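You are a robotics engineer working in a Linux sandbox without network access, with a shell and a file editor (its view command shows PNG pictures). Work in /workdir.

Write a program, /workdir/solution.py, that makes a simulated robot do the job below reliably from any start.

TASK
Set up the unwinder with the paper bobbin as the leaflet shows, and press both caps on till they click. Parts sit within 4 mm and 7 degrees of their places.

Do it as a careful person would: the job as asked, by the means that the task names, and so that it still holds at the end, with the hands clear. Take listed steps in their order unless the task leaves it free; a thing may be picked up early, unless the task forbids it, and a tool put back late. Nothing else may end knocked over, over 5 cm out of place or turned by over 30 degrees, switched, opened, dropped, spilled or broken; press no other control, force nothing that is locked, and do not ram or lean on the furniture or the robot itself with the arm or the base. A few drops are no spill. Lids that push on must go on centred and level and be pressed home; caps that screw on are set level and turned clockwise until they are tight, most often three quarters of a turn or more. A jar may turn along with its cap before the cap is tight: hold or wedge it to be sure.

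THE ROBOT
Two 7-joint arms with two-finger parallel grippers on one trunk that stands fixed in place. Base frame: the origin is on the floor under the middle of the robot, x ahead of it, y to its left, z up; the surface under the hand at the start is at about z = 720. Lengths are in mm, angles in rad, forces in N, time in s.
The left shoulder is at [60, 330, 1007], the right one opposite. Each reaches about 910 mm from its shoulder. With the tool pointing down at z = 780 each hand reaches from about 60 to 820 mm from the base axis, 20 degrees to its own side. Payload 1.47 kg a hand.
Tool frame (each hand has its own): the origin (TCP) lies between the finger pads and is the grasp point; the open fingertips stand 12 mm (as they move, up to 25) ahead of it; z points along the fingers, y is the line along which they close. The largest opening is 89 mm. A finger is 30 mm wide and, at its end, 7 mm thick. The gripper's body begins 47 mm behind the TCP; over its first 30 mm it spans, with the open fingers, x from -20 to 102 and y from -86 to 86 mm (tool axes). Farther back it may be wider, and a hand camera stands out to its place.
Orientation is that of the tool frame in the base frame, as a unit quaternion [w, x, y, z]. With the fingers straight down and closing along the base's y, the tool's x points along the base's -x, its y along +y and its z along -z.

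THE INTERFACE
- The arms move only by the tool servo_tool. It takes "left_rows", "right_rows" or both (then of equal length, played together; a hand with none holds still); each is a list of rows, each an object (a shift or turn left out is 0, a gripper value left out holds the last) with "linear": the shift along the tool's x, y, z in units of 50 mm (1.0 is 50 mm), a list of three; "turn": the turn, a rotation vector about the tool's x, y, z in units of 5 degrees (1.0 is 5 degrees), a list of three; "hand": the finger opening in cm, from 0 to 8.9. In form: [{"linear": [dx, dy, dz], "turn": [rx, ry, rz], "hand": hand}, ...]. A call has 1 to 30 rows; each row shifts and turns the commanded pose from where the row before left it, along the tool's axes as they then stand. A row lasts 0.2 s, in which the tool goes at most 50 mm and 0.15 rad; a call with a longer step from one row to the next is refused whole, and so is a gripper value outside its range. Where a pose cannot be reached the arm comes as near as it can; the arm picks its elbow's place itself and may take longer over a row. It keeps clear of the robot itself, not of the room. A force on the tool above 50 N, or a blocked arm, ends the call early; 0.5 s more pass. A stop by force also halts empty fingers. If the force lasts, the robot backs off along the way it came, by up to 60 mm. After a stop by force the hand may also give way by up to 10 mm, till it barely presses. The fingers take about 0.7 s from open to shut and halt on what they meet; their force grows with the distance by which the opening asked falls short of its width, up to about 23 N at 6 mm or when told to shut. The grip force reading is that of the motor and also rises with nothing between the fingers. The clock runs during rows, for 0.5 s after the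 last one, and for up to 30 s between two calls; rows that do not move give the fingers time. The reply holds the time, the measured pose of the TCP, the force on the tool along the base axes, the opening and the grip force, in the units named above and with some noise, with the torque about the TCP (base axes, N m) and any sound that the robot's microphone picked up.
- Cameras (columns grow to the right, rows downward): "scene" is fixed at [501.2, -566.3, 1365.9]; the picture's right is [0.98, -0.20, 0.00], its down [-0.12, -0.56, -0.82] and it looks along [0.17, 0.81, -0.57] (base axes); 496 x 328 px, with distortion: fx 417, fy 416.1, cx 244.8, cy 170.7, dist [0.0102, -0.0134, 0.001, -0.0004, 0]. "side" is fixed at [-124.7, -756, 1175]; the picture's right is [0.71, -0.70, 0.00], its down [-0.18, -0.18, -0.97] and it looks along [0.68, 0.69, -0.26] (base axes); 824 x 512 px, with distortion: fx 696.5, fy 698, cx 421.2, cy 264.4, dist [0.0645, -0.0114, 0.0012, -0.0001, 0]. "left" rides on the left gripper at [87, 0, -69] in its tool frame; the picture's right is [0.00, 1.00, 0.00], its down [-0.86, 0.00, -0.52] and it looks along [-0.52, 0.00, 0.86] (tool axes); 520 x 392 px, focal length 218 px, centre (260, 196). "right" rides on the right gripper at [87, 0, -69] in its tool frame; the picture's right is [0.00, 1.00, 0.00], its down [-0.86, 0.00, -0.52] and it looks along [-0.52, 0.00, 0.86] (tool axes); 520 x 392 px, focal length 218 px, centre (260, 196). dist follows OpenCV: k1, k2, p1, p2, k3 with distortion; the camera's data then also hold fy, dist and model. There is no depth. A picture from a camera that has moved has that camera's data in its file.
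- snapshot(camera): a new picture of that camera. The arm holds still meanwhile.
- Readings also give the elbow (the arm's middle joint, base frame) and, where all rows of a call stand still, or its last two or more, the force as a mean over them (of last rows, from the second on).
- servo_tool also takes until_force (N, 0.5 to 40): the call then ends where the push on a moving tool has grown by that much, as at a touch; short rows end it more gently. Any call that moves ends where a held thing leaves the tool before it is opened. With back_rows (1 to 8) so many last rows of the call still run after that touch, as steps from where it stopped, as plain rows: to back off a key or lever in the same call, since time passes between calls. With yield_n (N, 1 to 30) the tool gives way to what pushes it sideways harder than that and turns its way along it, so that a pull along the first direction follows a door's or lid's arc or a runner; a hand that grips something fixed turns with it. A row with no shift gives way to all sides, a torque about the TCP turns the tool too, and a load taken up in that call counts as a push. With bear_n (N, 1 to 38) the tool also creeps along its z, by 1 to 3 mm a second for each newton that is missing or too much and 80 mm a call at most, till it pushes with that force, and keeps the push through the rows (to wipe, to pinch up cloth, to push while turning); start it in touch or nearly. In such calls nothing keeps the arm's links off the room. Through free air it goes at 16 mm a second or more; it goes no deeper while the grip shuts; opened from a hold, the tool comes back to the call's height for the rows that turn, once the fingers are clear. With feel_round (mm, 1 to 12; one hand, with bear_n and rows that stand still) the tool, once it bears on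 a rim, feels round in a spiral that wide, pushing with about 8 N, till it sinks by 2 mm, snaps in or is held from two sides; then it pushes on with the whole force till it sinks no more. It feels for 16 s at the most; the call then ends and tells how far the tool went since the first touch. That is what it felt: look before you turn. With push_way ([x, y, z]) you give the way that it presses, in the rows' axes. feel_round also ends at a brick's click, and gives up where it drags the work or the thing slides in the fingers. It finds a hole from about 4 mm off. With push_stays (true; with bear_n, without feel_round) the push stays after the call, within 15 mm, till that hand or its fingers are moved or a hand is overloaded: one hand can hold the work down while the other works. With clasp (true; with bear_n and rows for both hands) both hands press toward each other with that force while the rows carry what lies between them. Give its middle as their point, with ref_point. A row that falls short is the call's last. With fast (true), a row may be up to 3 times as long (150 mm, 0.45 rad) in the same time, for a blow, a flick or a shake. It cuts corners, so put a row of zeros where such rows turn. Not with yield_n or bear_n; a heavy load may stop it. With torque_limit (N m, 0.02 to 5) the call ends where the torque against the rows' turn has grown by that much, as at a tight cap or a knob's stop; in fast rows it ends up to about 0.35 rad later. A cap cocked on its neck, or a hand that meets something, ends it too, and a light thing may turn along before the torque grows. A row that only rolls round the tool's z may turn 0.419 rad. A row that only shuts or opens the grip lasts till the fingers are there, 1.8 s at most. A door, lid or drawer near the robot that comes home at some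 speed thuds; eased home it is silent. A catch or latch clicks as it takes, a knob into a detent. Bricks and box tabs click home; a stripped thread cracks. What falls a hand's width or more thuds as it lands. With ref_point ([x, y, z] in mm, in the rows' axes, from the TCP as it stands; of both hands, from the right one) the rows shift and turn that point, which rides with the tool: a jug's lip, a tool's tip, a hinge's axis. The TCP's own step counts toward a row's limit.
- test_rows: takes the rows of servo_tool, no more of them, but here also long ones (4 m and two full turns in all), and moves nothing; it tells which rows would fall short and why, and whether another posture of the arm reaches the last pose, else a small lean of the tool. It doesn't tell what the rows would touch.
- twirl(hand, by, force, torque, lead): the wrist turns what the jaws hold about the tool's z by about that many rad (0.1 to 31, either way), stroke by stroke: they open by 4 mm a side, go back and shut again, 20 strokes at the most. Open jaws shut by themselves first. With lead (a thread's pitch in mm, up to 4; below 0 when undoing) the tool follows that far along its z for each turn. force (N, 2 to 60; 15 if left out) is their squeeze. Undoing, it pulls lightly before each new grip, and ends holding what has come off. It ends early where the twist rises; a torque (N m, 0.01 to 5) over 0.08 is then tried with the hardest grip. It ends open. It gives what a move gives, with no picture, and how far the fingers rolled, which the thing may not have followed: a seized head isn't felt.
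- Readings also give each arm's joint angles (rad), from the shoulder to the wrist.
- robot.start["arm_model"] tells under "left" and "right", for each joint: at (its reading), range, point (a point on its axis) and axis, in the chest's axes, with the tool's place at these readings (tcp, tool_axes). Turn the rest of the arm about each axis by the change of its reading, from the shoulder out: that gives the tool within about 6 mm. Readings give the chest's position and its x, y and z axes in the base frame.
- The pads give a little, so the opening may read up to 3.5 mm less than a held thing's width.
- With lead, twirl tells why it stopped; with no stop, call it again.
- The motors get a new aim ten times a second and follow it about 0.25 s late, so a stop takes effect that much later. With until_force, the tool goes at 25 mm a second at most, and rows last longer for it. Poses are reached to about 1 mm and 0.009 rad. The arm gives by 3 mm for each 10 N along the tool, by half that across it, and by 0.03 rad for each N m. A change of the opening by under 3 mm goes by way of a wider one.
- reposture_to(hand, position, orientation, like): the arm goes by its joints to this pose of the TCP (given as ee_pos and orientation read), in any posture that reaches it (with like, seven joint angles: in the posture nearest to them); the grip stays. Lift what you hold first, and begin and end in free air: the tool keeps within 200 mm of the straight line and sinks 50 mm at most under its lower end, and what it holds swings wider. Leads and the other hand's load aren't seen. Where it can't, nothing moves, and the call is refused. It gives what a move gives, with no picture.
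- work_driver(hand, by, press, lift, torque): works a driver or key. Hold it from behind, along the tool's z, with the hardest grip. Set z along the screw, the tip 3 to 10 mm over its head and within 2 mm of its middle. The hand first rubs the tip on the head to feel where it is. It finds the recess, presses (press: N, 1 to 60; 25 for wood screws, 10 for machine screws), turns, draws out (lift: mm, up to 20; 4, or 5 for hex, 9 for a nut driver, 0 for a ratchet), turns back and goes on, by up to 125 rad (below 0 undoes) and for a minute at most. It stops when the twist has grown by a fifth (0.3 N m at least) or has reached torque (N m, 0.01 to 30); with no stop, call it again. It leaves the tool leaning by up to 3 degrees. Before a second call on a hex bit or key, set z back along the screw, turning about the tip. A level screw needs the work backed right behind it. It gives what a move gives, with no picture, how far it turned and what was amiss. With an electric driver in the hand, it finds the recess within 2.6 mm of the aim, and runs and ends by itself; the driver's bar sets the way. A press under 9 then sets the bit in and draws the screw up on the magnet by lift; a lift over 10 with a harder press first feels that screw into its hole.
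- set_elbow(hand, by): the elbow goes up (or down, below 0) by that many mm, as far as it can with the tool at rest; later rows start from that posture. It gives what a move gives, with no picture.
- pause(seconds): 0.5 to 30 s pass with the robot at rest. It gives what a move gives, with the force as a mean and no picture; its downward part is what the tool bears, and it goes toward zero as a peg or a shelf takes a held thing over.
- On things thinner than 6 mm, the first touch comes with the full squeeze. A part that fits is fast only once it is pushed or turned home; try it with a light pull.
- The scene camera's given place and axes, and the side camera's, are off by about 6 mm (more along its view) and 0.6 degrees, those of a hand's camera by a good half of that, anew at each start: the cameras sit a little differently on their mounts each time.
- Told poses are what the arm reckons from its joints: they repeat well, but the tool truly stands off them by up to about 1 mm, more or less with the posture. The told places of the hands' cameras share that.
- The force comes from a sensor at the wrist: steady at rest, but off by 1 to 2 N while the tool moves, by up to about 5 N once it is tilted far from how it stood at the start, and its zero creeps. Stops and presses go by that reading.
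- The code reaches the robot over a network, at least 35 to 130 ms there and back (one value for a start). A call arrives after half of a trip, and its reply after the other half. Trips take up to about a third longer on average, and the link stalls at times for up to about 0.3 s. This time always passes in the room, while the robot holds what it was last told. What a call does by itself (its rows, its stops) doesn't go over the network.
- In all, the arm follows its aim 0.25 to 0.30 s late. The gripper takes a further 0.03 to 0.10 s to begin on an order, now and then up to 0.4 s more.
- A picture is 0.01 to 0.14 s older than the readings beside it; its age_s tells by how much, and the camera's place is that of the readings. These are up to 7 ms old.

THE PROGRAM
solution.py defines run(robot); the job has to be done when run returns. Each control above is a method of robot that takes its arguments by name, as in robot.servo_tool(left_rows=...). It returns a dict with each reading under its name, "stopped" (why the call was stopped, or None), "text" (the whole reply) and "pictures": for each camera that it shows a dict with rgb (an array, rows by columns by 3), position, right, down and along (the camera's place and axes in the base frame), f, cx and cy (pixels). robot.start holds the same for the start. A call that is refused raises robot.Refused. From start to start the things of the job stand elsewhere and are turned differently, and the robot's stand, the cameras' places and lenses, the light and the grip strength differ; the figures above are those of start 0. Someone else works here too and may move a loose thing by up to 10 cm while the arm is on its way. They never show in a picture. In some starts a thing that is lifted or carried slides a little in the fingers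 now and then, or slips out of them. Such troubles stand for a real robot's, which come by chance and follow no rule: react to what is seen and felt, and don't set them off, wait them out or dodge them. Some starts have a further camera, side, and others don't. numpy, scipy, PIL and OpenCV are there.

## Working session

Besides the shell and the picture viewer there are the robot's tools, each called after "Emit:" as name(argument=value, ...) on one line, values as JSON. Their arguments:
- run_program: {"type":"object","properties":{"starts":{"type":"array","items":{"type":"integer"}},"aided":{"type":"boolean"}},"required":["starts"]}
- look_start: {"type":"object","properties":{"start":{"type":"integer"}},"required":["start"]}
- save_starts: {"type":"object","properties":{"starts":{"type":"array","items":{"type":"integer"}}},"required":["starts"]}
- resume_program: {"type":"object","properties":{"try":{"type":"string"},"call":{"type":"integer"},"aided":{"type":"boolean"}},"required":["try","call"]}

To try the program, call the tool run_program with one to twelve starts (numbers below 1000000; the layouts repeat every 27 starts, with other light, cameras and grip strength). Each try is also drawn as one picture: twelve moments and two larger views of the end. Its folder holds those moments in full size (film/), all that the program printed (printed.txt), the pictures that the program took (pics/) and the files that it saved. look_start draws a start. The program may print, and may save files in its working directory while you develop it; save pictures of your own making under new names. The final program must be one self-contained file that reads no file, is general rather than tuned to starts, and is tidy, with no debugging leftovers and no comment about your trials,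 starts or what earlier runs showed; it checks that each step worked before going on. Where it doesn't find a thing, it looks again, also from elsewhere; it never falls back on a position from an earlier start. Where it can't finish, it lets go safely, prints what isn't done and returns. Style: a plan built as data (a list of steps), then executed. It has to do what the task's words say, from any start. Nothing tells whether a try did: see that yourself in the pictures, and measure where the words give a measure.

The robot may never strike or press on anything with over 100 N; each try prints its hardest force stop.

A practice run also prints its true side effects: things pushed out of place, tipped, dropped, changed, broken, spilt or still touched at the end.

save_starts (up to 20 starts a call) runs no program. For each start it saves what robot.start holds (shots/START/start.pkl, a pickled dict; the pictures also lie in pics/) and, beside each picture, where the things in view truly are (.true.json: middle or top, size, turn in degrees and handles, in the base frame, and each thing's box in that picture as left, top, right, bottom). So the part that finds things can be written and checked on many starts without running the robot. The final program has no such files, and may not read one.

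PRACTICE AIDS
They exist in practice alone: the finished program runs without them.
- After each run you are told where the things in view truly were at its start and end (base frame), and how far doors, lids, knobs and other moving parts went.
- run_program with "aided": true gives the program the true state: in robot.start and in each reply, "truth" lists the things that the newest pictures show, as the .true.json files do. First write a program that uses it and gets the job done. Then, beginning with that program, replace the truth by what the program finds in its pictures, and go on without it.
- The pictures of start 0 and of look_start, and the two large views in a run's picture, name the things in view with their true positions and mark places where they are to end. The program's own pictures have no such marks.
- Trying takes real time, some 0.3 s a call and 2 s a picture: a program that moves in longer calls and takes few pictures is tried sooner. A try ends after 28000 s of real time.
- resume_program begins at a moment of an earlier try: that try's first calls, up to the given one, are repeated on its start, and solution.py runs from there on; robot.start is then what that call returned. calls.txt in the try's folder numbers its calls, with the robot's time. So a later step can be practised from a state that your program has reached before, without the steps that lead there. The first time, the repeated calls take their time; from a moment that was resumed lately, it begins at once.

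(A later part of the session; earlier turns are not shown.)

View /workdir/runs/030_start245/film.png

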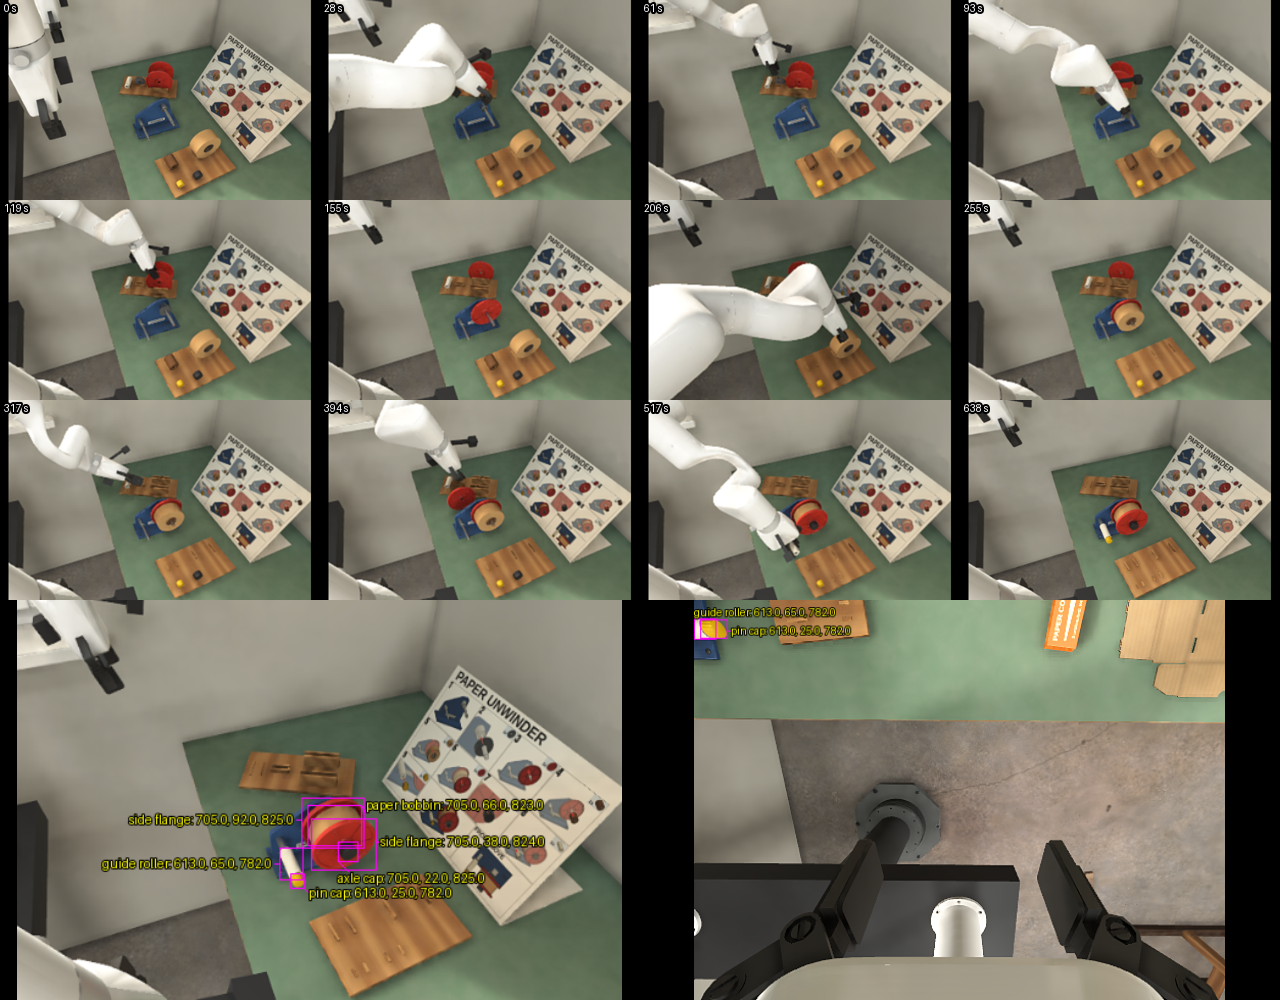

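```bash
cd /workdir && for s in 239 240 242 243 244 245; do echo == $s; ls runs/030_start$s | tr '\n' ' '; echo; cat runs/030_start$s/printed.txt; grep -c . runs/030_start$s/calls.txt; done; tail -5 runs/030_start245/calls.txt; ls runs/030_start245/pics | tail -8
```

```text
== 239
calls.txt film film.png pics printed.txt solution.py 
paper bobbin: it slipped out of the fingers
345
== 240
calls.txt film film.png pics printed.txt solution.py 
306
== 242
calls.txt film film.png pics printed.txt solution.py 
308
== 243
calls.txt film film.png pics printed.txt solution.py 
317
== 244
calls.txt film film.png pics printed.txt solution.py 
pin cap: it is not between the fingers
323
== 245
calls.txt film film.png pics printed.txt solution.py 
side flange: it slipped out of the fingers
pin cap: it is not between the fingers
369
365 631.0 s servo_tool
366 631.0 s snapshot
367 633.0 s servo_tool
368 636.4 s reposture_to
369 638.2 s servo_tool
392_right.json
392_right.png
400_right.json
400_right.png
404_right.json
404_right.png
412_right.json
412_right.png
```

```bash
cd /workdir && python3 - <<'EOF'
from PIL import Image
import glob
a=sorted(glob.glob('runs/030_start245/pics/*_right.png'))[-4:]
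b=sorted(glob.glob('runs/030_start244/pics/*.png'))
print(a); print([x.split('/')[-1] for x in b][:30])
im=Image.new('RGB',(1040,784))
for k,f in enumerate(a): im.paste(Image.open(f).convert('RGB'),((k%2)*520,(k//2)*392))
im.save('m1.png')
EOF
```

```text
['runs/030_start245/pics/392_right.png', 'runs/030_start245/pics/400_right.png', 'runs/030_start245/pics/404_right.png', 'runs/030_start245/pics/412_right.png']
['000_left.png', '000_right.png', '000_scene.png', '000_side.png', '008_left.png', '011_left.png', '014_left.png', '016_left.png', '018_left.png', '026_right.png', '029_right.png', '031_right.png', '034_right.png', '039_right.png', '045_left.png', '049_left.png', '051_left.png', '060_left.png', '066_left.png', '082_left.png', '087_left.png', '089_left.png', '098_left.png', '103_left.png', '115_left.png', '122_right.png', '125_right.png', '129_right.png', '134_right.png', '139_right.png']
```

View /workdir/m1.png

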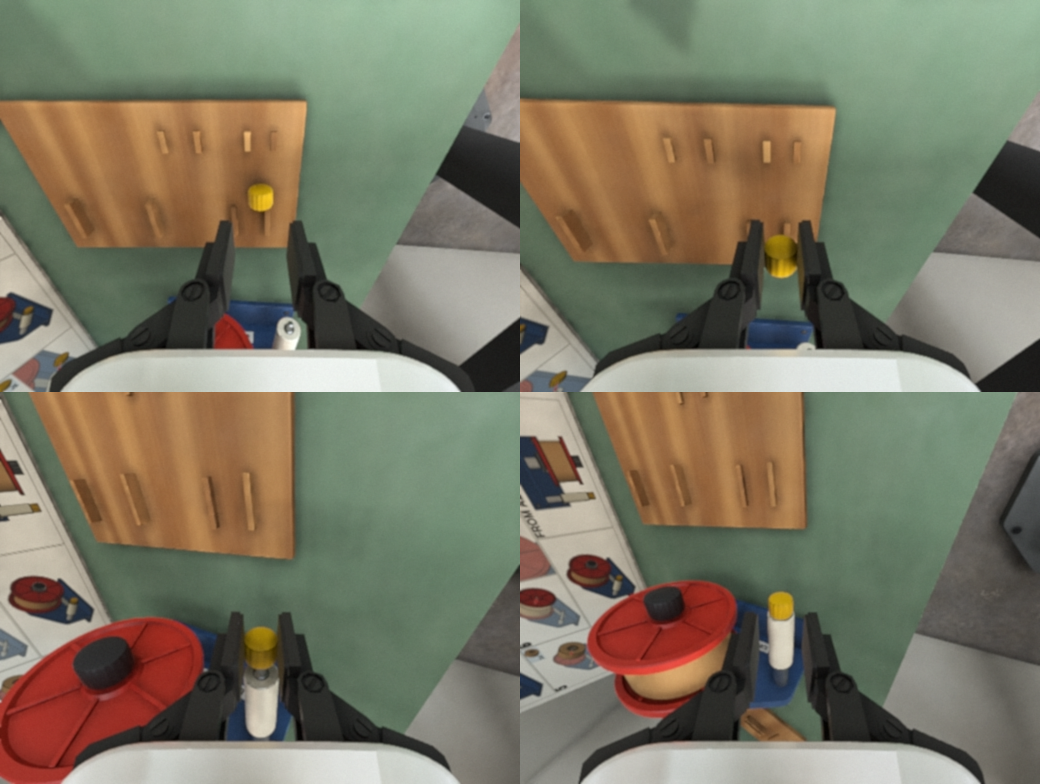

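```bash
cd /workdir && ls pics shots | head -30; python3 - <<'EOF'
from PIL import Image
import glob
b=sorted(glob.glob('runs/030_start244/pics/*.png'))
n=[x.split('/')[-1] for x in b]
print(n[30:])
sel=['087_left.png','089_left.png','115_left.png','122_right.png']
im=Image.new('RGB',(1040,784))
for k,f in enumerate(sel): im.paste(Image.open('runs/030_start244/pics/'+f).convert('RGB'),((k%2)*520,(k//2)*392))
im.save('m1.png')
EOF
```

```text
pics:

shots:
0
1
10
1000
1001
1002
1003
1004
1005
1006
1007
1008
1009
1010
1011
1012
1013
1014
1015
1016
1017
1018
1019
11
12
13
14
['143_right.png', '148_right.png', '150_right.png', '158_right.png', '160_right.png', '171_right.png', '175_right.png', '178_right.png', '185_right.png', '188_right.png', '195_right.png', '203_right.png', '210_left.png', '212_left.png', '220_left.png', '224_left.png', '232_left.png', '240_left.png', '246_right.png', '249_right.png', '256_right.png', '258_right.png', '267_right.png', '273_left.png', '276_left.png', '283_left.png', '288_left.png', '303_left.png', '309_right.png', '311_right.png', '315_right.png', '317_right.png', '327_right.png', '331_right.png', '336_right.png', '340_right.png', '344_right.png', '346_right.png', '354_right.png', '358_right.png', '366_right.png']
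```

View /workdir/m1.png

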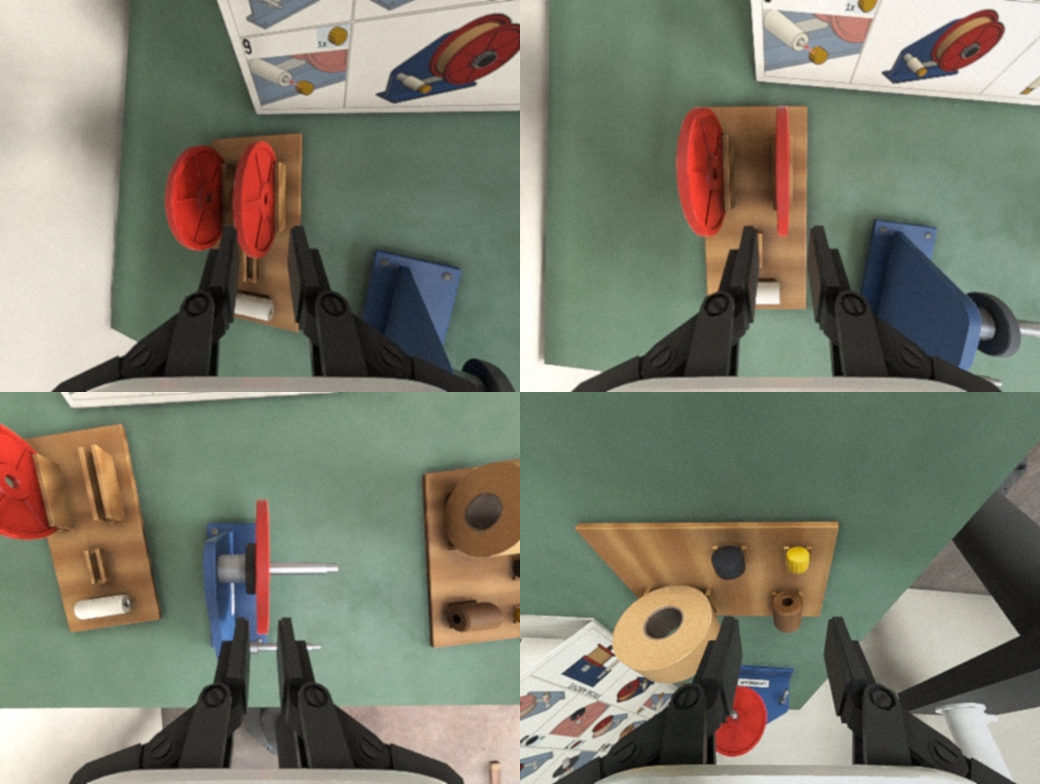

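```bash
cd /workdir && python3 - <<'EOF'
from PIL import Image
import glob
sel=['030_start244/pics/045_left.png','030_start244/pics/049_left.png','030_start244/pics/273_left.png']
b=sorted(glob.glob('runs/030_start245/pics/*_left.png')); print([x.split('/')[-1] for x in b])
im=Image.new('RGB',(1560,784))
fs=['runs/'+s for s in sel]+b[22:25]
for k,f in enumerate(fs): im.paste(Image.open(f).convert('RGB'),((k%3)*520,(k//3)*392))
im.save('m1.png')
EOF
```

```text
['000_left.png', '006_left.png', '009_left.png', '012_left.png', '014_left.png', '016_left.png', '042_left.png', '046_left.png', '048_left.png', '057_left.png', '062_left.png', '078_left.png', '083_left.png', '085_left.png', '094_left.png', '099_left.png', '110_left.png', '181_left.png', '183_left.png', '191_left.png', '195_left.png', '199_left.png', '203_left.png', '207_left.png', '211_left.png', '215_left.png', '219_left.png', '224_left.png', '228_left.png', '232_left.png', '234_left.png', '243_left.png', '252_left.png', '256_left.png', '261_left.png', '265_left.png', '270_left.png', '272_left.png', '279_left.png', '284_left.png', '291_left.png', '299_left.png', '332_left.png', '334_left.png', '341_left.png', '346_left.png', '355_left.png']
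```

View /workdir/m1.png

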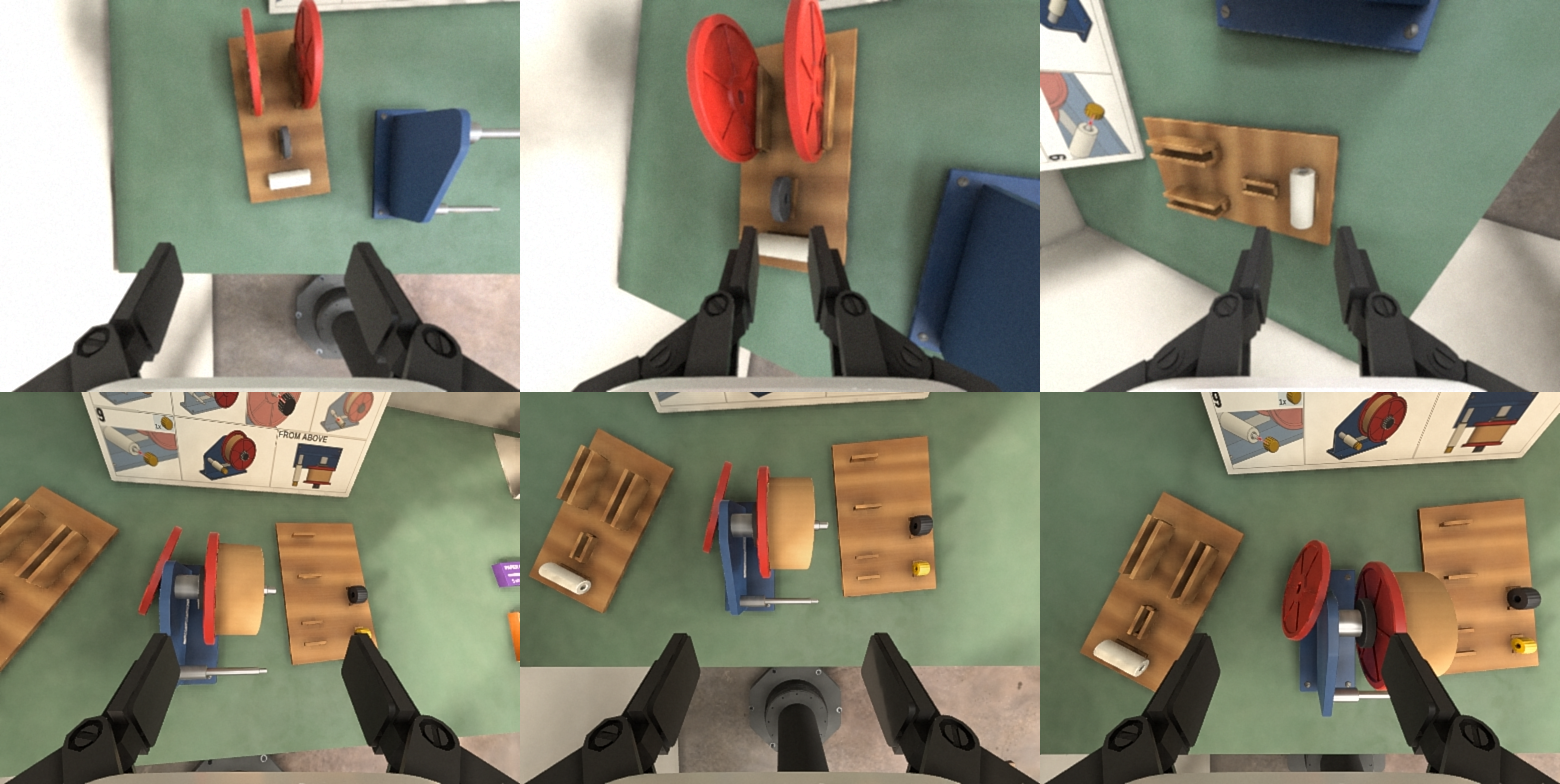

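Emit:
run_program(starts=[248,249,250,251,252,253,254,255,256,257,258,259])

```text
start 248: the program ran to its end; ended at 676 s after 375 calls; force stops 0; side effects: none; picture: runs/031_start248/film.png
truly, at the start (base frame, mm): brake disc middle [655.0, 281.0, 752.0], turned 168.0 degrees; side flange middle [756.0, 295.0, 787.0], turned 168.0 degrees; wooden hub middle [684.0, -163.0, 746.0], turned -131.0 degrees; paper bobbin middle [810.0, -197.0, 777.0], turned -131.0 degrees; side flange middle [741.0, 227.0, 787.0], turned 168.0 degrees; guide roller middle [602.0, 293.0, 740.0], turned 168.0 degrees; axle cap middle [720.0, -255.0, 742.0], turned 69.0 degrees; pin cap middle [657.0, -239.0, 738.0], turned -60.0 degrees; brown mailer left front ear middle [566.0, -747.0, 721.0], turned to -0.0 degrees (shut 90.0, open 0.0); brown mailer left inner wall middle [645.0, -678.0, 721.0], turned to 0.0 degrees (shut 90.0, open 0.0); brown mailer left wall top middle [645.0, -708.0, 721.0], turned to 0.0 degrees (shut 90.0, open 0.0); brown mailer left outer wall middle [645.0, -739.0, 721.0], turned to -0.0 degrees (shut 90.0, open 0.0); brown mailer front wall middle [565.0, -850.0, 721.0], turned to 0.0 degrees (shut 90.0, open 0.0); orange packet middle [655.0, -550.0, 728.0], turned -6.0 degrees; brown mailer middle [645.0, -850.0, 721.0], turned -90.0 degrees; brown mailer left back ear middle [723.0, -748.0, 721.0], turned to 0.0 degrees (shut 90.0, open 0.0)
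truly, at the end (base frame, mm): brake disc middle [705.0, 51.0, 824.0], turned 180.0 degrees; side flange middle [705.0, -12.0, 824.0], turned 180.0 degrees; wooden hub middle [705.0, 15.0, 825.0], turned 0.0 degrees; paper bobbin middle [705.0, 16.0, 823.0], turned 180.0 degrees; side flange middle [705.0, 42.0, 824.0], turned 180.0 degrees; guide roller middle [613.0, 15.0, 782.0], turned 0.0 degrees; axle cap middle [705.0, -28.0, 825.0], turned 0.0 degrees; pin cap middle [613.0, -25.0, 782.0], turned 0.0 degrees
truly, parts that move: brown mailer left front ear turns from 90 (shut) to 0 (open) degrees: -0 at the start, -0 to -0 on the way, -0 at the end; brown mailer left inner wall turns from 90 (shut) to 0 (open) degrees: 0 at the start, 0 to 0 on the way, 0 at the end; brown mailer left wall top turns from 90 (shut) to 0 (open) degrees: 0 at the start, 0 to 0 on the way, 0 at the end; brown mailer left outer wall turns from 90 (shut) to 0 (open) degrees: -0 at the start, -0 to -0 on the way, -0 at the end; brown mailer front wall turns from 90 (shut) to 0 (open) degrees: 0 at the start, 0 to 0 on the way, 0 at the end; brown mailer left back ear turns from 90 (shut) to 0 (open) degrees: 0 at the start, 0 to 0 on the way, 0 at the end
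brake disc: it slipped out of the fingers
side flange: it slipped out of the fingers

start 249: the program ran to its end; ended at 516 s after 291 calls; force stops 0; side effects: none; picture: runs/031_start249/film.png
truly, at the start (base frame, mm): brake disc middle [661.0, 222.0, 752.0], turned -170.0 degrees; side flange middle [749.0, 273.0, 787.0], turned -170.0 degrees; wooden hub middle [624.0, -204.0, 746.0], turned -119.0 degrees; paper bobbin middle [754.0, -211.0, 777.0], turned -119.0 degrees; side flange middle [761.0, 204.0, 787.0], turned -170.0 degrees; guide roller middle [607.0, 213.0, 740.0], turned -170.0 degrees; axle cap middle [678.0, -286.0, 742.0], turned 80.0 degrees; pin cap middle [613.0, -284.0, 738.0], turned -48.0 degrees; flange rack middle [705.0, 230.0, 739.0], turned -80.0 degrees
truly, at the end (base frame, mm): brake disc middle [705.0, 51.0, 824.0], turned 180.0 degrees; side flange middle [705.0, -12.0, 824.0], turned 0.0 degrees; wooden hub middle [705.0, 15.0, 824.0], turned 0.0 degrees; paper bobbin middle [705.0, 16.0, 824.0], turned 180.0 degrees; side flange middle [705.0, 42.0, 825.0], turned 0.0 degrees; guide roller middle [613.0, 15.0, 782.0], turned 0.0 degrees; axle cap middle [705.0, -28.0, 825.0], turned 0.0 degrees; pin cap middle [613.0, -25.0, 782.0], turned 0.0 degrees
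truly, parts that move: brown mailer left inner wall turns from 90 (shut) to 0 (open) degrees: 0 at the start, 0 to 0 on the way, 0 at the end; brown mailer left wall top turns from 90 (shut) to 0 (open) degrees: 0 at the start, 0 to 0 on the way, 0 at the end

start 250: the program ran to its end; ended at 519 s after 298 calls; force stops 0; side effects: none; picture: runs/031_start250/film.png
truly, at the start (base frame, mm): brake disc middle [654.0, 305.0, 752.0], turned -176.0 degrees; side flange middle [746.0, 348.0, 787.0], turned -176.0 degrees; wooden hub middle [630.0, -81.0, 746.0], turned -131.0 degrees; paper bobbin middle [756.0, -115.0, 777.0], turned -131.0 degrees; side flange middle [751.0, 278.0, 787.0], turned -176.0 degrees; guide roller middle [599.0, 301.0, 740.0], turned -176.0 degrees; axle cap middle [666.0, -173.0, 742.0], turned 68.0 degrees; pin cap middle [603.0, -157.0, 738.0], turned -60.0 degrees
truly, at the end (base frame, mm): brake disc middle [705.0, 101.0, 824.0], turned 0.0 degrees; side flange middle [705.0, 38.0, 824.0], turned -180.0 degrees; wooden hub middle [705.0, 65.0, 825.0], turned 0.0 degrees; paper bobbin middle [705.0, 66.0, 823.0], turned -180.0 degrees; side flange middle [705.0, 92.0, 825.0], turned -180.0 degrees; guide roller middle [613.0, 65.0, 782.0], turned 0.0 degrees; axle cap middle [705.0, 22.0, 825.0], turned 0.0 degrees; pin cap middle [613.0, 25.0, 782.0], turned 0.0 degrees
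truly, parts that move: brown mailer left inner wall turns from 90 (shut) to 0 (open) degrees: 0 at the start, 0 to 0 on the way, 0 at the end; brown mailer left wall top turns from 90 (shut) to 0 (open) degrees: 0 at the start, 0 to 0 on the way, 0 at the end
side flange: it is not between the fingers

start 251: the program ran to its end; ended at 759 s after 420 calls; force stops 0; side effects: none; picture: runs/031_start251/film.png
truly, at the start (base frame, mm): brake disc middle [645.0, 271.0, 752.0], turned -174.0 degrees; side flange middle [736.0, 315.0, 787.0], turned -174.0 degrees; wooden hub middle [688.0, -101.0, 746.0], turned -153.0 degrees; paper bobbin middle [792.0, -179.0, 777.0], turned -153.0 degrees; side flange middle [743.0, 245.0, 787.0], turned -174.0 degrees; guide roller middle [591.0, 265.0, 740.0], turned -174.0 degrees; axle cap middle [687.0, -199.0, 742.0], turned 47.0 degrees; pin cap middle [634.0, -161.0, 738.0], turned -82.0 degrees; flange rack middle [690.0, 275.0, 739.0], turned -84.0 degrees; brown mailer left front ear middle [566.0, -697.0, 721.0], turned to -0.0 degrees (shut 90.0, open 0.0)
truly, at the end (base frame, mm): brake disc middle [705.0, 101.0, 824.0], turned 180.0 degrees; side flange middle [705.0, 92.0, 824.0], turned 0.0 degrees; wooden hub middle [705.0, 65.0, 825.0], turned 0.0 degrees; paper bobbin middle [705.0, 66.0, 823.0], turned 180.0 degrees; side flange middle [745.0, 176.0, 770.0], turned 80.0 degrees; guide roller middle [591.0, 265.0, 740.0], turned -41.0 degrees; axle cap middle [687.0, -199.0, 743.0], turned 64.0 degrees; pin cap middle [634.0, -161.0, 739.0], turned -98.0 degrees
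truly, parts that move: brown mailer left front ear turns from 90 (shut) to 0 (open) degrees: -0 at the start, -0 to -0 on the way, -0 at the end
brake disc: it slipped out of the fingers
side flange: it slipped out of the fingers
side flange: it is not between the fingers
side flange: it is not between the fingers
side flange: it is not between the fingers
side flange: it is not between the fingers
side flange: it is not between the fingers
Stopped: the side flange lies where no hand can take it. Not put on: side flange, axle cap, guide roller, pin cap.

start 252: the program ran to its end; ended at 468 s after 268 calls; force stops 0; side effects: none; picture: runs/031_start252/film.png
truly, at the start (base frame, mm): brake disc middle [659.0, 229.0, 752.0], turned -156.0 degrees; side flange middle [732.0, 299.0, 787.0], turned -156.0 degrees; wooden hub middle [610.0, -226.0, 746.0], turned -120.0 degrees; paper bobbin middle [740.0, -235.0, 777.0], turned -120.0 degrees; side flange middle [760.0, 235.0, 787.0], turned -156.0 degrees; guide roller middle [608.0, 207.0, 740.0], turned -156.0 degrees; axle cap middle [662.0, -308.0, 742.0], turned 79.0 degrees; pin cap middle [598.0, -305.0, 738.0], turned -49.0 degrees; bobbin cradle middle [684.0, -263.0, 730.0], turned -92.0 degrees
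truly, at the end (base frame, mm): brake disc middle [705.0, 51.0, 825.0], turned 180.0 degrees; side flange middle [705.0, -12.0, 825.0], turned 180.0 degrees; wooden hub middle [705.0, 15.0, 825.0], turned 0.0 degrees; paper bobbin middle [705.0, 16.0, 823.0], turned 0.0 degrees; side flange middle [705.0, 42.0, 825.0], turned 180.0 degrees; guide roller middle [613.0, 15.0, 782.0], turned 0.0 degrees; axle cap middle [705.0, -28.0, 825.0], turned 0.0 degrees; pin cap middle [613.0, -25.0, 782.0], turned 0.0 degrees; bobbin cradle middle [684.0, -263.0, 730.0], turned -92.0 degrees
truly, parts that move: brown mailer left inner wall turns from 90 (shut) to 0 (open) degrees: 0 at the start, 0 to 0 on the way, 0 at the end

start 253: the program ran to its end; ended at 446 s after 263 calls; force stops 0; side effects: none; picture: runs/031_start253/film.png
truly, at the start (base frame, mm): brake disc middle [635.0, 272.0, 752.0], turned 165.0 degrees; side flange middle [736.0, 282.0, 787.0], turned 165.0 degrees; wooden hub middle [610.0, -80.0, 746.0], turned -140.0 degrees; paper bobbin middle [730.0, -132.0, 777.0], turned -140.0 degrees; side flange middle [717.0, 214.0, 787.0], turned 165.0 degrees; guide roller middle [582.0, 287.0, 740.0], turned 165.0 degrees; axle cap middle [632.0, -176.0, 742.0], turned 60.0 degrees; pin cap middle [572.0, -151.0, 738.0], turned -68.0 degrees
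truly, at the end (base frame, mm): brake disc middle [705.0, 51.0, 824.0], turned 0.0 degrees; side flange middle [705.0, -12.0, 825.0], turned 0.0 degrees; wooden hub middle [705.0, 15.0, 825.0], turned 0.0 degrees; paper bobbin middle [705.0, 16.0, 823.0], turned 0.0 degrees; side flange middle [705.0, 42.0, 825.0], turned 0.0 degrees; guide roller middle [613.0, 15.0, 782.0], turned 0.0 degrees; axle cap middle [705.0, -28.0, 825.0], turned 0.0 degrees; pin cap middle [613.0, -25.0, 782.0], turned 0.0 degrees; flange rack middle [678.0, 261.0, 739.0], turned -105.0 degrees

start 254: the program ran to its end; ended at 473 s after 263 calls; force stops 0; side effects: none; picture: runs/031_start254/film.png
truly, at the start (base frame, mm): brake disc middle [684.0, 478.0, 752.0], turned 160.0 degrees; side flange middle [785.0, 478.0, 787.0], turned 160.0 degrees; wooden hub middle [617.0, -64.0, 746.0], turned -111.0 degrees; paper bobbin middle [747.0, -53.0, 777.0], turned -111.0 degrees; side flange middle [761.0, 412.0, 787.0], turned 160.0 degrees; guide roller middle [632.0, 496.0, 740.0], turned 160.0 degrees; axle cap middle [681.0, -137.0, 742.0], turned 88.0 degrees; pin cap middle [617.0, -144.0, 738.0], turned -40.0 degrees
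truly, at the end (base frame, mm): brake disc middle [705.0, 201.0, 825.0], turned -180.0 degrees; side flange middle [705.0, 138.0, 825.0], turned -180.0 degrees; wooden hub middle [705.0, 165.0, 824.0], turned 0.0 degrees; paper bobbin middle [705.0, 166.0, 823.0], turned 0.0 degrees; side flange middle [705.0, 192.0, 825.0], turned 0.0 degrees; guide roller middle [613.0, 165.0, 782.0], turned 0.0 degrees; axle cap middle [705.0, 122.0, 825.0], turned 0.0 degrees; pin cap middle [613.0, 125.0, 782.0], turned 0.0 degrees; orange packet middle [655.0, -400.0, 728.0], turned -6.0 degrees

start 255: the program ran to its end; ended at 569 s after 327 calls; force stops 0; side effects: none; picture: runs/031_start255/film.png
truly, at the start (base frame, mm): brake disc middle [693.0, 317.0, 752.0], turned 146.0 degrees; side flange middle [791.0, 292.0, 787.0], turned 146.0 degrees; wooden hub middle [619.0, -176.0, 746.0], turned -126.0 degrees; paper bobbin middle [747.0, -199.0, 777.0], turned -126.0 degrees; side flange middle [751.0, 235.0, 787.0], turned 146.0 degrees; guide roller middle [647.0, 348.0, 740.0], turned 146.0 degrees; axle cap middle [662.0, -264.0, 742.0], turned 73.0 degrees; pin cap middle [598.0, -254.0, 738.0], turned -55.0 degrees
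truly, at the end (base frame, mm): brake disc middle [705.0, 51.0, 825.0], turned 0.0 degrees; side flange middle [705.0, -12.0, 824.0], turned 0.0 degrees; wooden hub middle [705.0, 15.0, 825.0], turned 0.0 degrees; paper bobbin middle [705.0, 16.0, 823.0], turned 0.0 degrees; side flange middle [705.0, 42.0, 825.0], turned 180.0 degrees; guide roller middle [613.0, 15.0, 782.0], turned 0.0 degrees; axle cap middle [705.0, -28.0, 825.0], turned 0.0 degrees; pin cap middle [613.0, -25.0, 782.0], turned 0.0 degrees
truly, parts that move: brown mailer left inner wall turns from 90 (shut) to 0 (open) degrees: 0 at the start, 0 to 0 on the way, 0 at the end; brown mailer left wall top turns from 90 (shut) to 0 (open) degrees: 0 at the start, 0 to 0 on the way, 0 at the end; brown mailer left outer wall turns from 90 (shut) to 0 (open) degrees: -0 at the start, -0 to -0 on the way, -0 at the end; brown mailer left back ear turns from 90 (shut) to 0 (open) degrees: 0 at the start, 0 to 0 on the way, 0 at the end; brown mailer left front ear turns from 90 (shut) to 0 (open) degrees: -0 at the start, -0 to -0 on the way, -0 at the end
side flange: it slipped out of the fingers
pin cap: it is not between the fingers

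start 256: the program ran to its end; ended at 1158 s after 612 calls; force stops 0; side effects: none; picture: runs/031_start256/film.png
truly, at the start (base frame, mm): brake disc middle [657.0, 276.0, 752.0], turned -175.0 degrees; side flange middle [749.0, 319.0, 787.0], turned -175.0 degrees; wooden hub middle [646.0, -143.0, 746.0], turned -131.0 degrees; paper bobbin middle [772.0, -176.0, 777.0], turned -131.0 degrees; side flange middle [755.0, 250.0, 787.0], turned -175.0 degrees; guide roller middle [603.0, 271.0, 740.0], turned -175.0 degrees; axle cap middle [682.0, -234.0, 742.0], turned 69.0 degrees; pin cap middle [619.0, -219.0, 738.0], turned -59.0 degrees; brown mailer left front ear middle [566.0, -697.0, 721.0], turned to -0.0 degrees (shut 90.0, open 0.0); flange rack middle [702.0, 280.0, 739.0], turned -85.0 degrees
truly, at the end (base frame, mm): brake disc middle [705.0, 101.0, 824.0], turned 0.0 degrees; side flange middle [705.0, 38.0, 825.0], turned 180.0 degrees; wooden hub middle [705.0, 65.0, 825.0], turned 0.0 degrees; paper bobbin middle [705.0, 66.0, 823.0], turned 0.0 degrees; side flange middle [705.0, 92.0, 825.0], turned 0.0 degrees; guide roller middle [613.0, 65.0, 782.0], turned 180.0 degrees; axle cap middle [705.0, 22.0, 825.0], turned 0.0 degrees; pin cap middle [613.0, 25.0, 782.0], turned 0.0 degrees
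truly, parts that move: brown mailer left front ear turns from 90 (shut) to 0 (open) degrees: -0 at the start, -0 to -0 on the way, -0 at the end; brown mailer left inner wall turns from 90 (shut) to 0 (open) degrees: 0 at the start, 0 to 0 on the way, 0 at the end; brown mailer left wall top turns from 90 (shut) to 0 (open) degrees: 0 at the start, 0 to 0 on the way, 0 at the end; brown mailer left outer wall turns from 90 (shut) to 0 (open) degrees: -0 at the start, -0 to -0 on the way, -0 at the end
brake disc: it slipped out of the fingers
side flange: it slipped out of the fingers
guide roller: it slipped out of the fingers

start 257: the program ran to its end; ended at 499 s after 276 calls; force stops 0; side effects: none; picture: runs/031_start257/film.png
truly, at the start (base frame, mm): brake disc middle [661.0, 474.0, 752.0], turned 180.0 degrees; side flange middle [756.0, 508.0, 787.0], turned 180.0 degrees; wooden hub middle [591.0, -30.0, 746.0], turned -116.0 degrees; paper bobbin middle [721.0, -29.0, 777.0], turned -116.0 degrees; side flange middle [756.0, 438.0, 787.0], turned 180.0 degrees; guide roller middle [606.0, 474.0, 740.0], turned 180.0 degrees; axle cap middle [650.0, -109.0, 742.0], turned 84.0 degrees; pin cap middle [585.0, -111.0, 738.0], turned -44.0 degrees; flange rack middle [706.0, 473.0, 739.0], turned -90.0 degrees; bobbin cradle middle [667.0, -62.0, 730.0], turned -87.0 degrees
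truly, at the end (base frame, mm): brake disc middle [705.0, 251.0, 825.0], turned 180.0 degrees; side flange middle [705.0, 188.0, 824.0], turned 0.0 degrees; wooden hub middle [705.0, 215.0, 824.0], turned 0.0 degrees; paper bobbin middle [705.0, 216.0, 824.0], turned 0.0 degrees; side flange middle [705.0, 242.0, 825.0], turned 0.0 degrees; guide roller middle [613.0, 215.0, 782.0], turned 0.0 degrees; axle cap middle [705.0, 172.0, 825.0], turned 0.0 degrees; pin cap middle [613.0, 175.0, 782.0], turned 0.0 degrees; orange packet middle [655.0, -350.0, 728.0], turned -6.0 degrees; brown mailer left front ear middle [566.0, -547.0, 721.0], turned to -0.0 degrees (shut 90.0, open 0.0); brown mailer left inner wall middle [645.0, -478.0, 721.0], turned to 0.0 degrees (shut 90.0, open 0.0)
truly, parts that move: brown mailer left front ear turns from 90 (shut) to 0 (open) degrees: -0 at the start, -0 to -0 on the way, -0 at the end; brown mailer left inner wall turns from 90 (shut) to 0 (open) degrees: 0 at the start, 0 to 0 on the way, 0 at the end

start 258: the program ran to its end; ended at 1045 s after 603 calls; force stops 0; side effects: none; picture: runs/031_start258/film.png
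truly, at the start (base frame, mm): brake disc middle [622.0, 373.0, 752.0], turned 180.0 degrees; side flange middle [717.0, 408.0, 787.0], turned 180.0 degrees; wooden hub middle [590.0, -213.0, 746.0], turned -97.0 degrees; paper bobbin middle [713.0, -170.0, 777.0], turned -97.0 degrees; side flange middle [717.0, 338.0, 787.0], turned 180.0 degrees; guide roller middle [567.0, 374.0, 740.0], turned 180.0 degrees; axle cap middle [671.0, -269.0, 742.0], turned 103.0 degrees; pin cap middle [610.0, -291.0, 738.0], turned -26.0 degrees; brown mailer left front ear middle [566.0, -697.0, 721.0], turned to -0.0 degrees (shut 90.0, open 0.0)
truly, at the end (base frame, mm): brake disc middle [705.0, 101.0, 824.0], turned 0.0 degrees; side flange middle [705.0, 38.0, 824.0], turned 0.0 degrees; wooden hub middle [705.0, 65.0, 825.0], turned 0.0 degrees; paper bobbin middle [705.0, 66.0, 823.0], turned 0.0 degrees; side flange middle [705.0, 92.0, 825.0], turned 180.0 degrees; guide roller middle [613.0, 65.0, 782.0], turned 0.0 degrees; axle cap middle [705.0, 22.0, 825.0], turned 0.0 degrees; pin cap middle [613.0, 25.0, 782.0], turned 180.0 degrees; flange rack middle [667.0, 373.0, 739.0], turned -90.0 degrees; bobbin cradle middle [673.0, -218.0, 730.0], turned -68.0 degrees
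truly, parts that move: brown mailer left front ear turns from 90 (shut) to 0 (open) degrees: -0 at the start, -0 to -0 on the way, -0 at the end; brown mailer left inner wall turns from 90 (shut) to 0 (open) degrees: 0 at the start, 0 to 0 on the way, 0 at the end; brown mailer left wall top turns from 90 (shut) to 0 (open) degrees: 0 at the start, 0 to 0 on the way, 0 at the end; brown mailer left outer wall turns from 90 (shut) to 0 (open) degrees: -0 at the start, -0 to -0 on the way, -0 at the end; brown mailer left back ear turns from 90 (shut) to 0 (open) degrees: 0 at the start, 0 to 0 on the way, 0 at the end
side flange: it slipped out of the fingers
side flange: the right arm did not get where it was sent
pin cap: it does not go on to the shaft
pin cap: it is not between the fingers

start 259: the program ran to its end; ended at 481 s after 275 calls; force stops 0; side effects: none; picture: runs/031_start259/film.png
truly, at the start (base frame, mm): brake disc middle [679.0, 304.0, 752.0], turned 156.0 degrees; side flange middle [780.0, 297.0, 787.0], turned 156.0 degrees; wooden hub middle [650.0, -82.0, 746.0], turned -138.0 degrees; paper bobbin middle [771.0, -130.0, 777.0], turned -138.0 degrees; side flange middle [751.0, 233.0, 787.0], turned 156.0 degrees; guide roller middle [629.0, 326.0, 740.0], turned 156.0 degrees; axle cap middle [675.0, -177.0, 742.0], turned 62.0 degrees; pin cap middle [614.0, -154.0, 738.0], turned -67.0 degrees; bobbin cradle middle [709.0, -140.0, 730.0], turned -109.0 degrees
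truly, at the end (base frame, mm): brake disc middle [705.0, 51.0, 824.0], turned 0.0 degrees; side flange middle [705.0, -12.0, 824.0], turned 0.0 degrees; wooden hub middle [705.0, 15.0, 824.0], turned 0.0 degrees; paper bobbin middle [705.0, 16.0, 823.0], turned 0.0 degrees; side flange middle [705.0, 42.0, 825.0], turned -180.0 degrees; guide roller middle [613.0, 15.0, 782.0], turned 0.0 degrees; axle cap middle [705.0, -28.0, 825.0], turned 0.0 degrees; pin cap middle [613.0, -25.0, 782.0], turned 0.0 degrees
```

View /workdir/runs/031_start251/film.png

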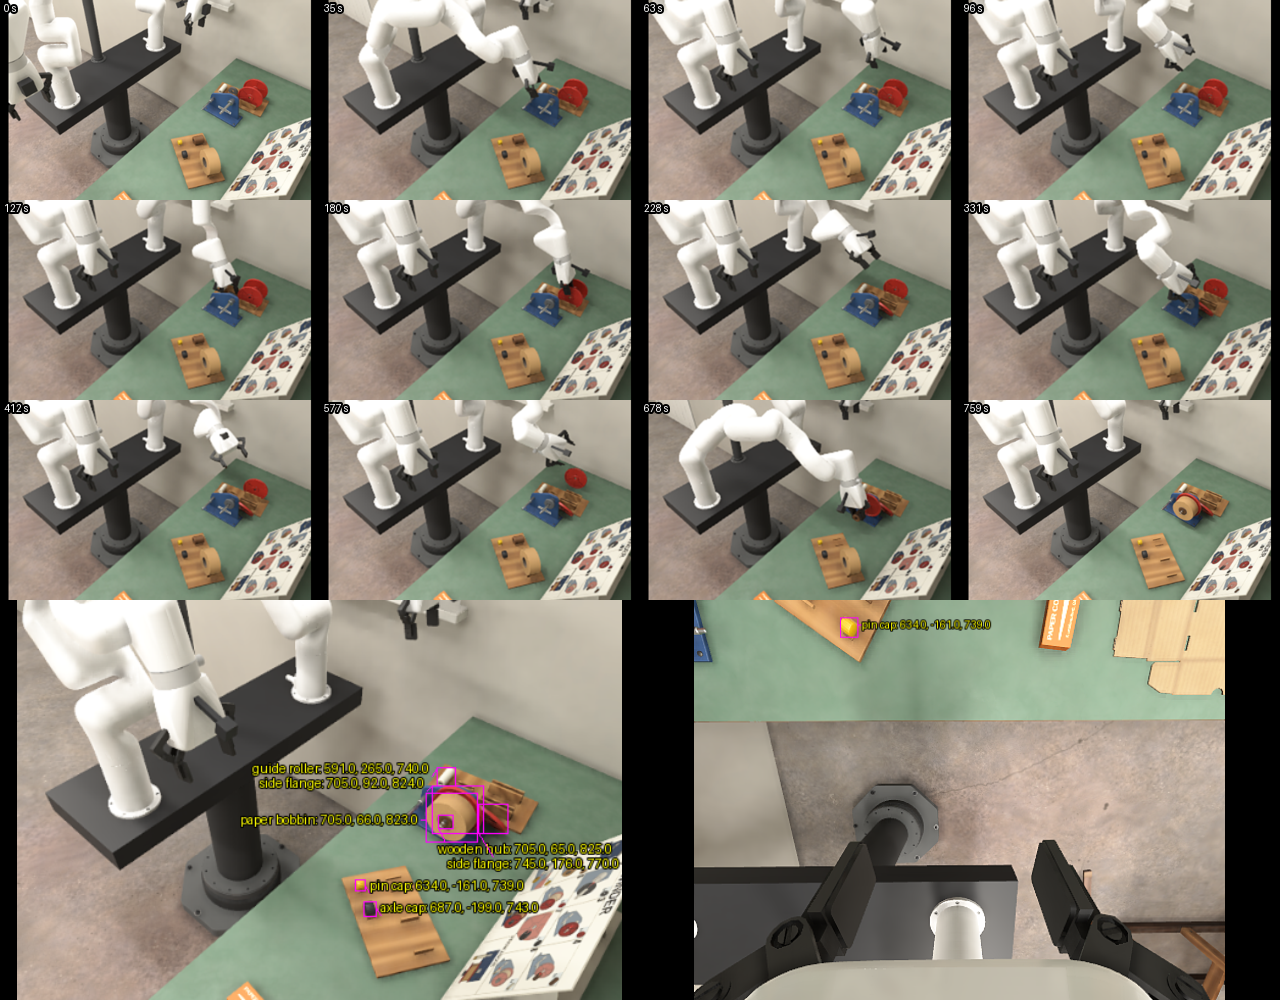

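```bash
cd /workdir && ls runs/031_start251/pics | grep png | tr '\n' ' '; echo; sed -n '225,420p' runs/031_start251/calls.txt | awk '{printf "%s:%s:%s ", $1,$2,substr($4,1,4)}'; cat dev/mos.py; cat dev/lg
```

```text
000_left.png 000_right.png 000_scene.png 000_side.png 008_left.png 011_left.png 014_left.png 016_left.png 019_left.png 027_right.png 029_right.png 032_right.png 034_right.png 039_right.png 045_left.png 049_left.png 051_left.png 067_left.png 072_left.png 077_left.png 082_left.png 087_left.png 090_left.png 099_left.png 105_left.png 116_left.png 121_left.png 123_left.png 131_left.png 136_left.png 139_left.png 144_left.png 148_left.png 152_left.png 156_left.png 161_left.png 165_left.png 170_left.png 173_left.png 175_left.png 185_left.png 190_left.png 194_left.png 198_left.png 203_left.png 206_left.png 208_left.png 218_left.png 223_left.png 227_left.png 231_left.png 236_left.png 239_left.png 241_left.png 251_left.png 255_left.png 260_left.png 265_left.png 269_left.png 273_left.png 275_left.png 284_left.png 289_left.png 293_left.png 297_left.png 302_left.png 305_left.png 307_left.png 317_left.png 321_left.png 325_left.png 329_left.png 334_left.png 337_left.png 339_left.png 347_left.png 357_left.png 361_left.png 365_left.png 369_left.png 374_left.png 376_left.png 383_left.png 387_left.png 401_left.png 408_right.png 410_right.png 417_right.png 419_right.png 437_right.png 441_right.png 443_right.png 451_right.png 453_right.png 460_right.png 467_right.png 
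225:397.6:snap 226:406.1:serv 227:408.4:repo 228:409.7:serv 229:409.8:snap 230:412.4:repo 231:414.3:serv 232:414.4:snap 233:416.5:serv 234:416.6:snap 235:418.4:serv 236:422.3:serv 237:423.5:serv 238:424.6:serv 239:426.6:serv 240:429.1:serv 241:431.6:repo 242:433.0:serv 243:433.1:snap 244:434.6:serv 245:436.2:repo 246:437.6:serv 247:437.7:snap 248:439.2:serv 249:442.1:repo 250:443.7:serv 251:443.8:snap 252:445.5:serv 253:447.8:repo 254:449.2:serv 255:449.3:snap 256:457.8:serv 257:460.1:repo 258:461.4:serv 259:461.5:snap 260:464.2:repo 261:465.9:serv 262:466.0:snap 263:468.1:serv 264:468.2:snap 265:470.2:serv 266:474.0:serv 267:475.3:serv 268:476.3:serv 269:478.4:serv 270:480.9:serv 271:483.3:repo 272:484.8:serv 273:484.9:snap 274:486.4:serv 275:488.7:repo 276:490.9:serv 277:491.1:snap 278:492.5:serv 279:495.3:repo 280:497.0:serv 281:497.1:snap 282:498.8:serv 283:501.1:repo 284:502.5:serv 285:502.6:snap 286:512.2:serv 287:514.1:repo 288:515.3:serv 289:515.4:snap 290:517.4:repo 291:518.9:serv 292:519.0:snap 293:520.9:serv 294:521.0:snap 295:523.0:serv 296:526.9:serv 297:528.1:serv 298:529.2:serv 299:531.0:serv 300:532.9:serv 301:535.8:serv 302:535.9:snap 303:538.4:serv 304:540.9:serv 305:542.0:serv 306:543.2:serv 307:545.5:serv 308:547.8:serv 309:548.8:repo 310:550.3:serv 311:550.4:snap 312:551.9:serv 313:554.1:repo 314:555.7:serv 315:555.9:snap 316:557.5:serv 317:560.0:repo 318:561.7:serv 319:561.8:snap 320:563.6:serv 321:566.4:repo 322:568.2:serv 323:568.4:snap 324:577.4:serv 325:579.0:repo 326:580.7:serv 327:580.8:snap 328:582.7:serv 329:582.8:snap 330:584.8:serv 331:588.9:serv 332:590.1:serv 333:591.4:serv 334:593.2:serv 335:595.1:serv 336:595.2:snap 337:602.5:serv 338:604.0:serv 339:605.2:serv 340:605.3:snap 341:607.2:serv 342:610.0:serv 343:611.3:serv 344:613.6:serv 345:615.5:serv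 346:616.9:serv 347:618.2:serv 348:620.9:serv 349:626.9:serv 350:628.0:serv 351:629.2:serv 352:631.5:serv 353:631.6:snap 354:633.8:serv 355:635.7:repo 356:637.6:serv 357:640.9:repo 358:642.8:serv 359:642.9:snap 360:644.8:serv 361:644.9:snap 362:646.7:serv 363:650.5:serv 364:651.8:serv 365:653.4:serv 366:655.2:serv 367:657.1:serv 368:657.2:snap 369:661.2:serv 370:661.4:snap 371:663.8:serv 372:666.4:serv 373:667.7:serv 374:669.6:serv 375:671.3:serv 376:672.8:serv 377:674.0:serv 378:675.9:serv 379:677.7:serv 380:679.0:serv 381:680.2:serv 382:682.9:serv 383:687.8:serv 384:688.9:serv 385:690.5:serv 386:692.8:serv 387:692.9:snap 388:695.2:serv 389:697.8:repo 390:699.5:serv 391:699.6:snap 392:701.5:serv 393:701.6:snap 394:703.6:serv 395:707.5:serv 396:708.8:serv 397:711.1:serv 398:713.0:serv 399:714.8:serv 400:714.9:snap 401:719.6:serv 402:719.7:snap 403:722.8:serv 404:725.5:serv 405:728.1:serv 406:729.2:serv 407:730.5:serv 408:732.7:serv 409:732.8:snap 410:734.8:serv 411:736.8:repo 412:738.4:serv 413:741.5:serv 414:746.0:serv 415:748.2:serv 416:748.4:snap 417:754.4:serv 418:757.2:repo 419:758.8:serv # mos.py run n n n ... : mosaic of views
import sys,glob,pickle
from PIL import Image
d=sorted(glob.glob('/workdir/runs/%s*'%sys.argv[1]))[0]; ns=list(map(int,sys.argv[2:]))
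cols=3 if len(ns)>4 else 2
W=Image.new('RGB',(520*cols,392*((len(ns)+cols-1)//cols)))
for k,n in enumerate(ns): W.paste(Image.fromarray(pickle.load(open(d+'/v%03d.pkl'%n,'rb'))['pic']['rgb'][...,:3]),((k%cols)*520,(k//cols)*392))
W.save('/workdir/m1.png')
#!/bin/bash
# lg run [from to]: summary, or all lines in a time span
f=$(ls -d /workdir/runs/$1* | head -1)/log.txt
if [ -z "$2" ]; then grep -v '   view' $f | awk '!/^ *[0-9.]+    \. / || /sound|click|heard|passed its limit|left the tool|short/' | sed 's/ j \[[^]]*\]//; s/array//g' | cut -c1-${W:-200}
else awk -v a=$2 -v b=$3 '$1>=a && $1<=b' $f | sed 's/ j \[[^]]*\]//; s/array//g; s/stopped in row/row/; s/: the force on the tool changed by as much.*line, a/ FELT/' | cut -c1-${W:-170}; fi
```

```bash
cd /workdir && cat > dev/pm.py <<'EOF'
# pm.py rundir-prefix n n n : mosaic of a run's own pictures by number
import sys,glob
from PIL import Image
d=sorted(glob.glob('/workdir/runs/%s*'%sys.argv[1]))[0]; ns=sys.argv[2:]
cols=3 if len(ns)>4 else 2
W=Image.new('RGB',(520*cols,392*((len(ns)+cols-1)//cols)))
for k,n in enumerate(ns): W.paste(Image.open(glob.glob(d+'/pics/%03d_*.png'%int(n))[0]).convert('RGB'),((k%cols)*520,(k//cols)*392))
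W.save('/workdir/m1.png')
EOF
python3 dev/pm.py 031_start251 136 156 161 165 175 208 241 275 307; cat runs/031_start251/pics/175_left.json
```

```text
{"position": [625.6, 215.2, 956.7], "right": [-0.6172, -0.7523, -0.2305], "down": [-0.6533, 0.6533, -0.3825], "along": [0.4383, -0.0855, -0.8948], "f": 218.1, "cx": 260.0, "cy": 196.0, "age_s": 0.03}
```

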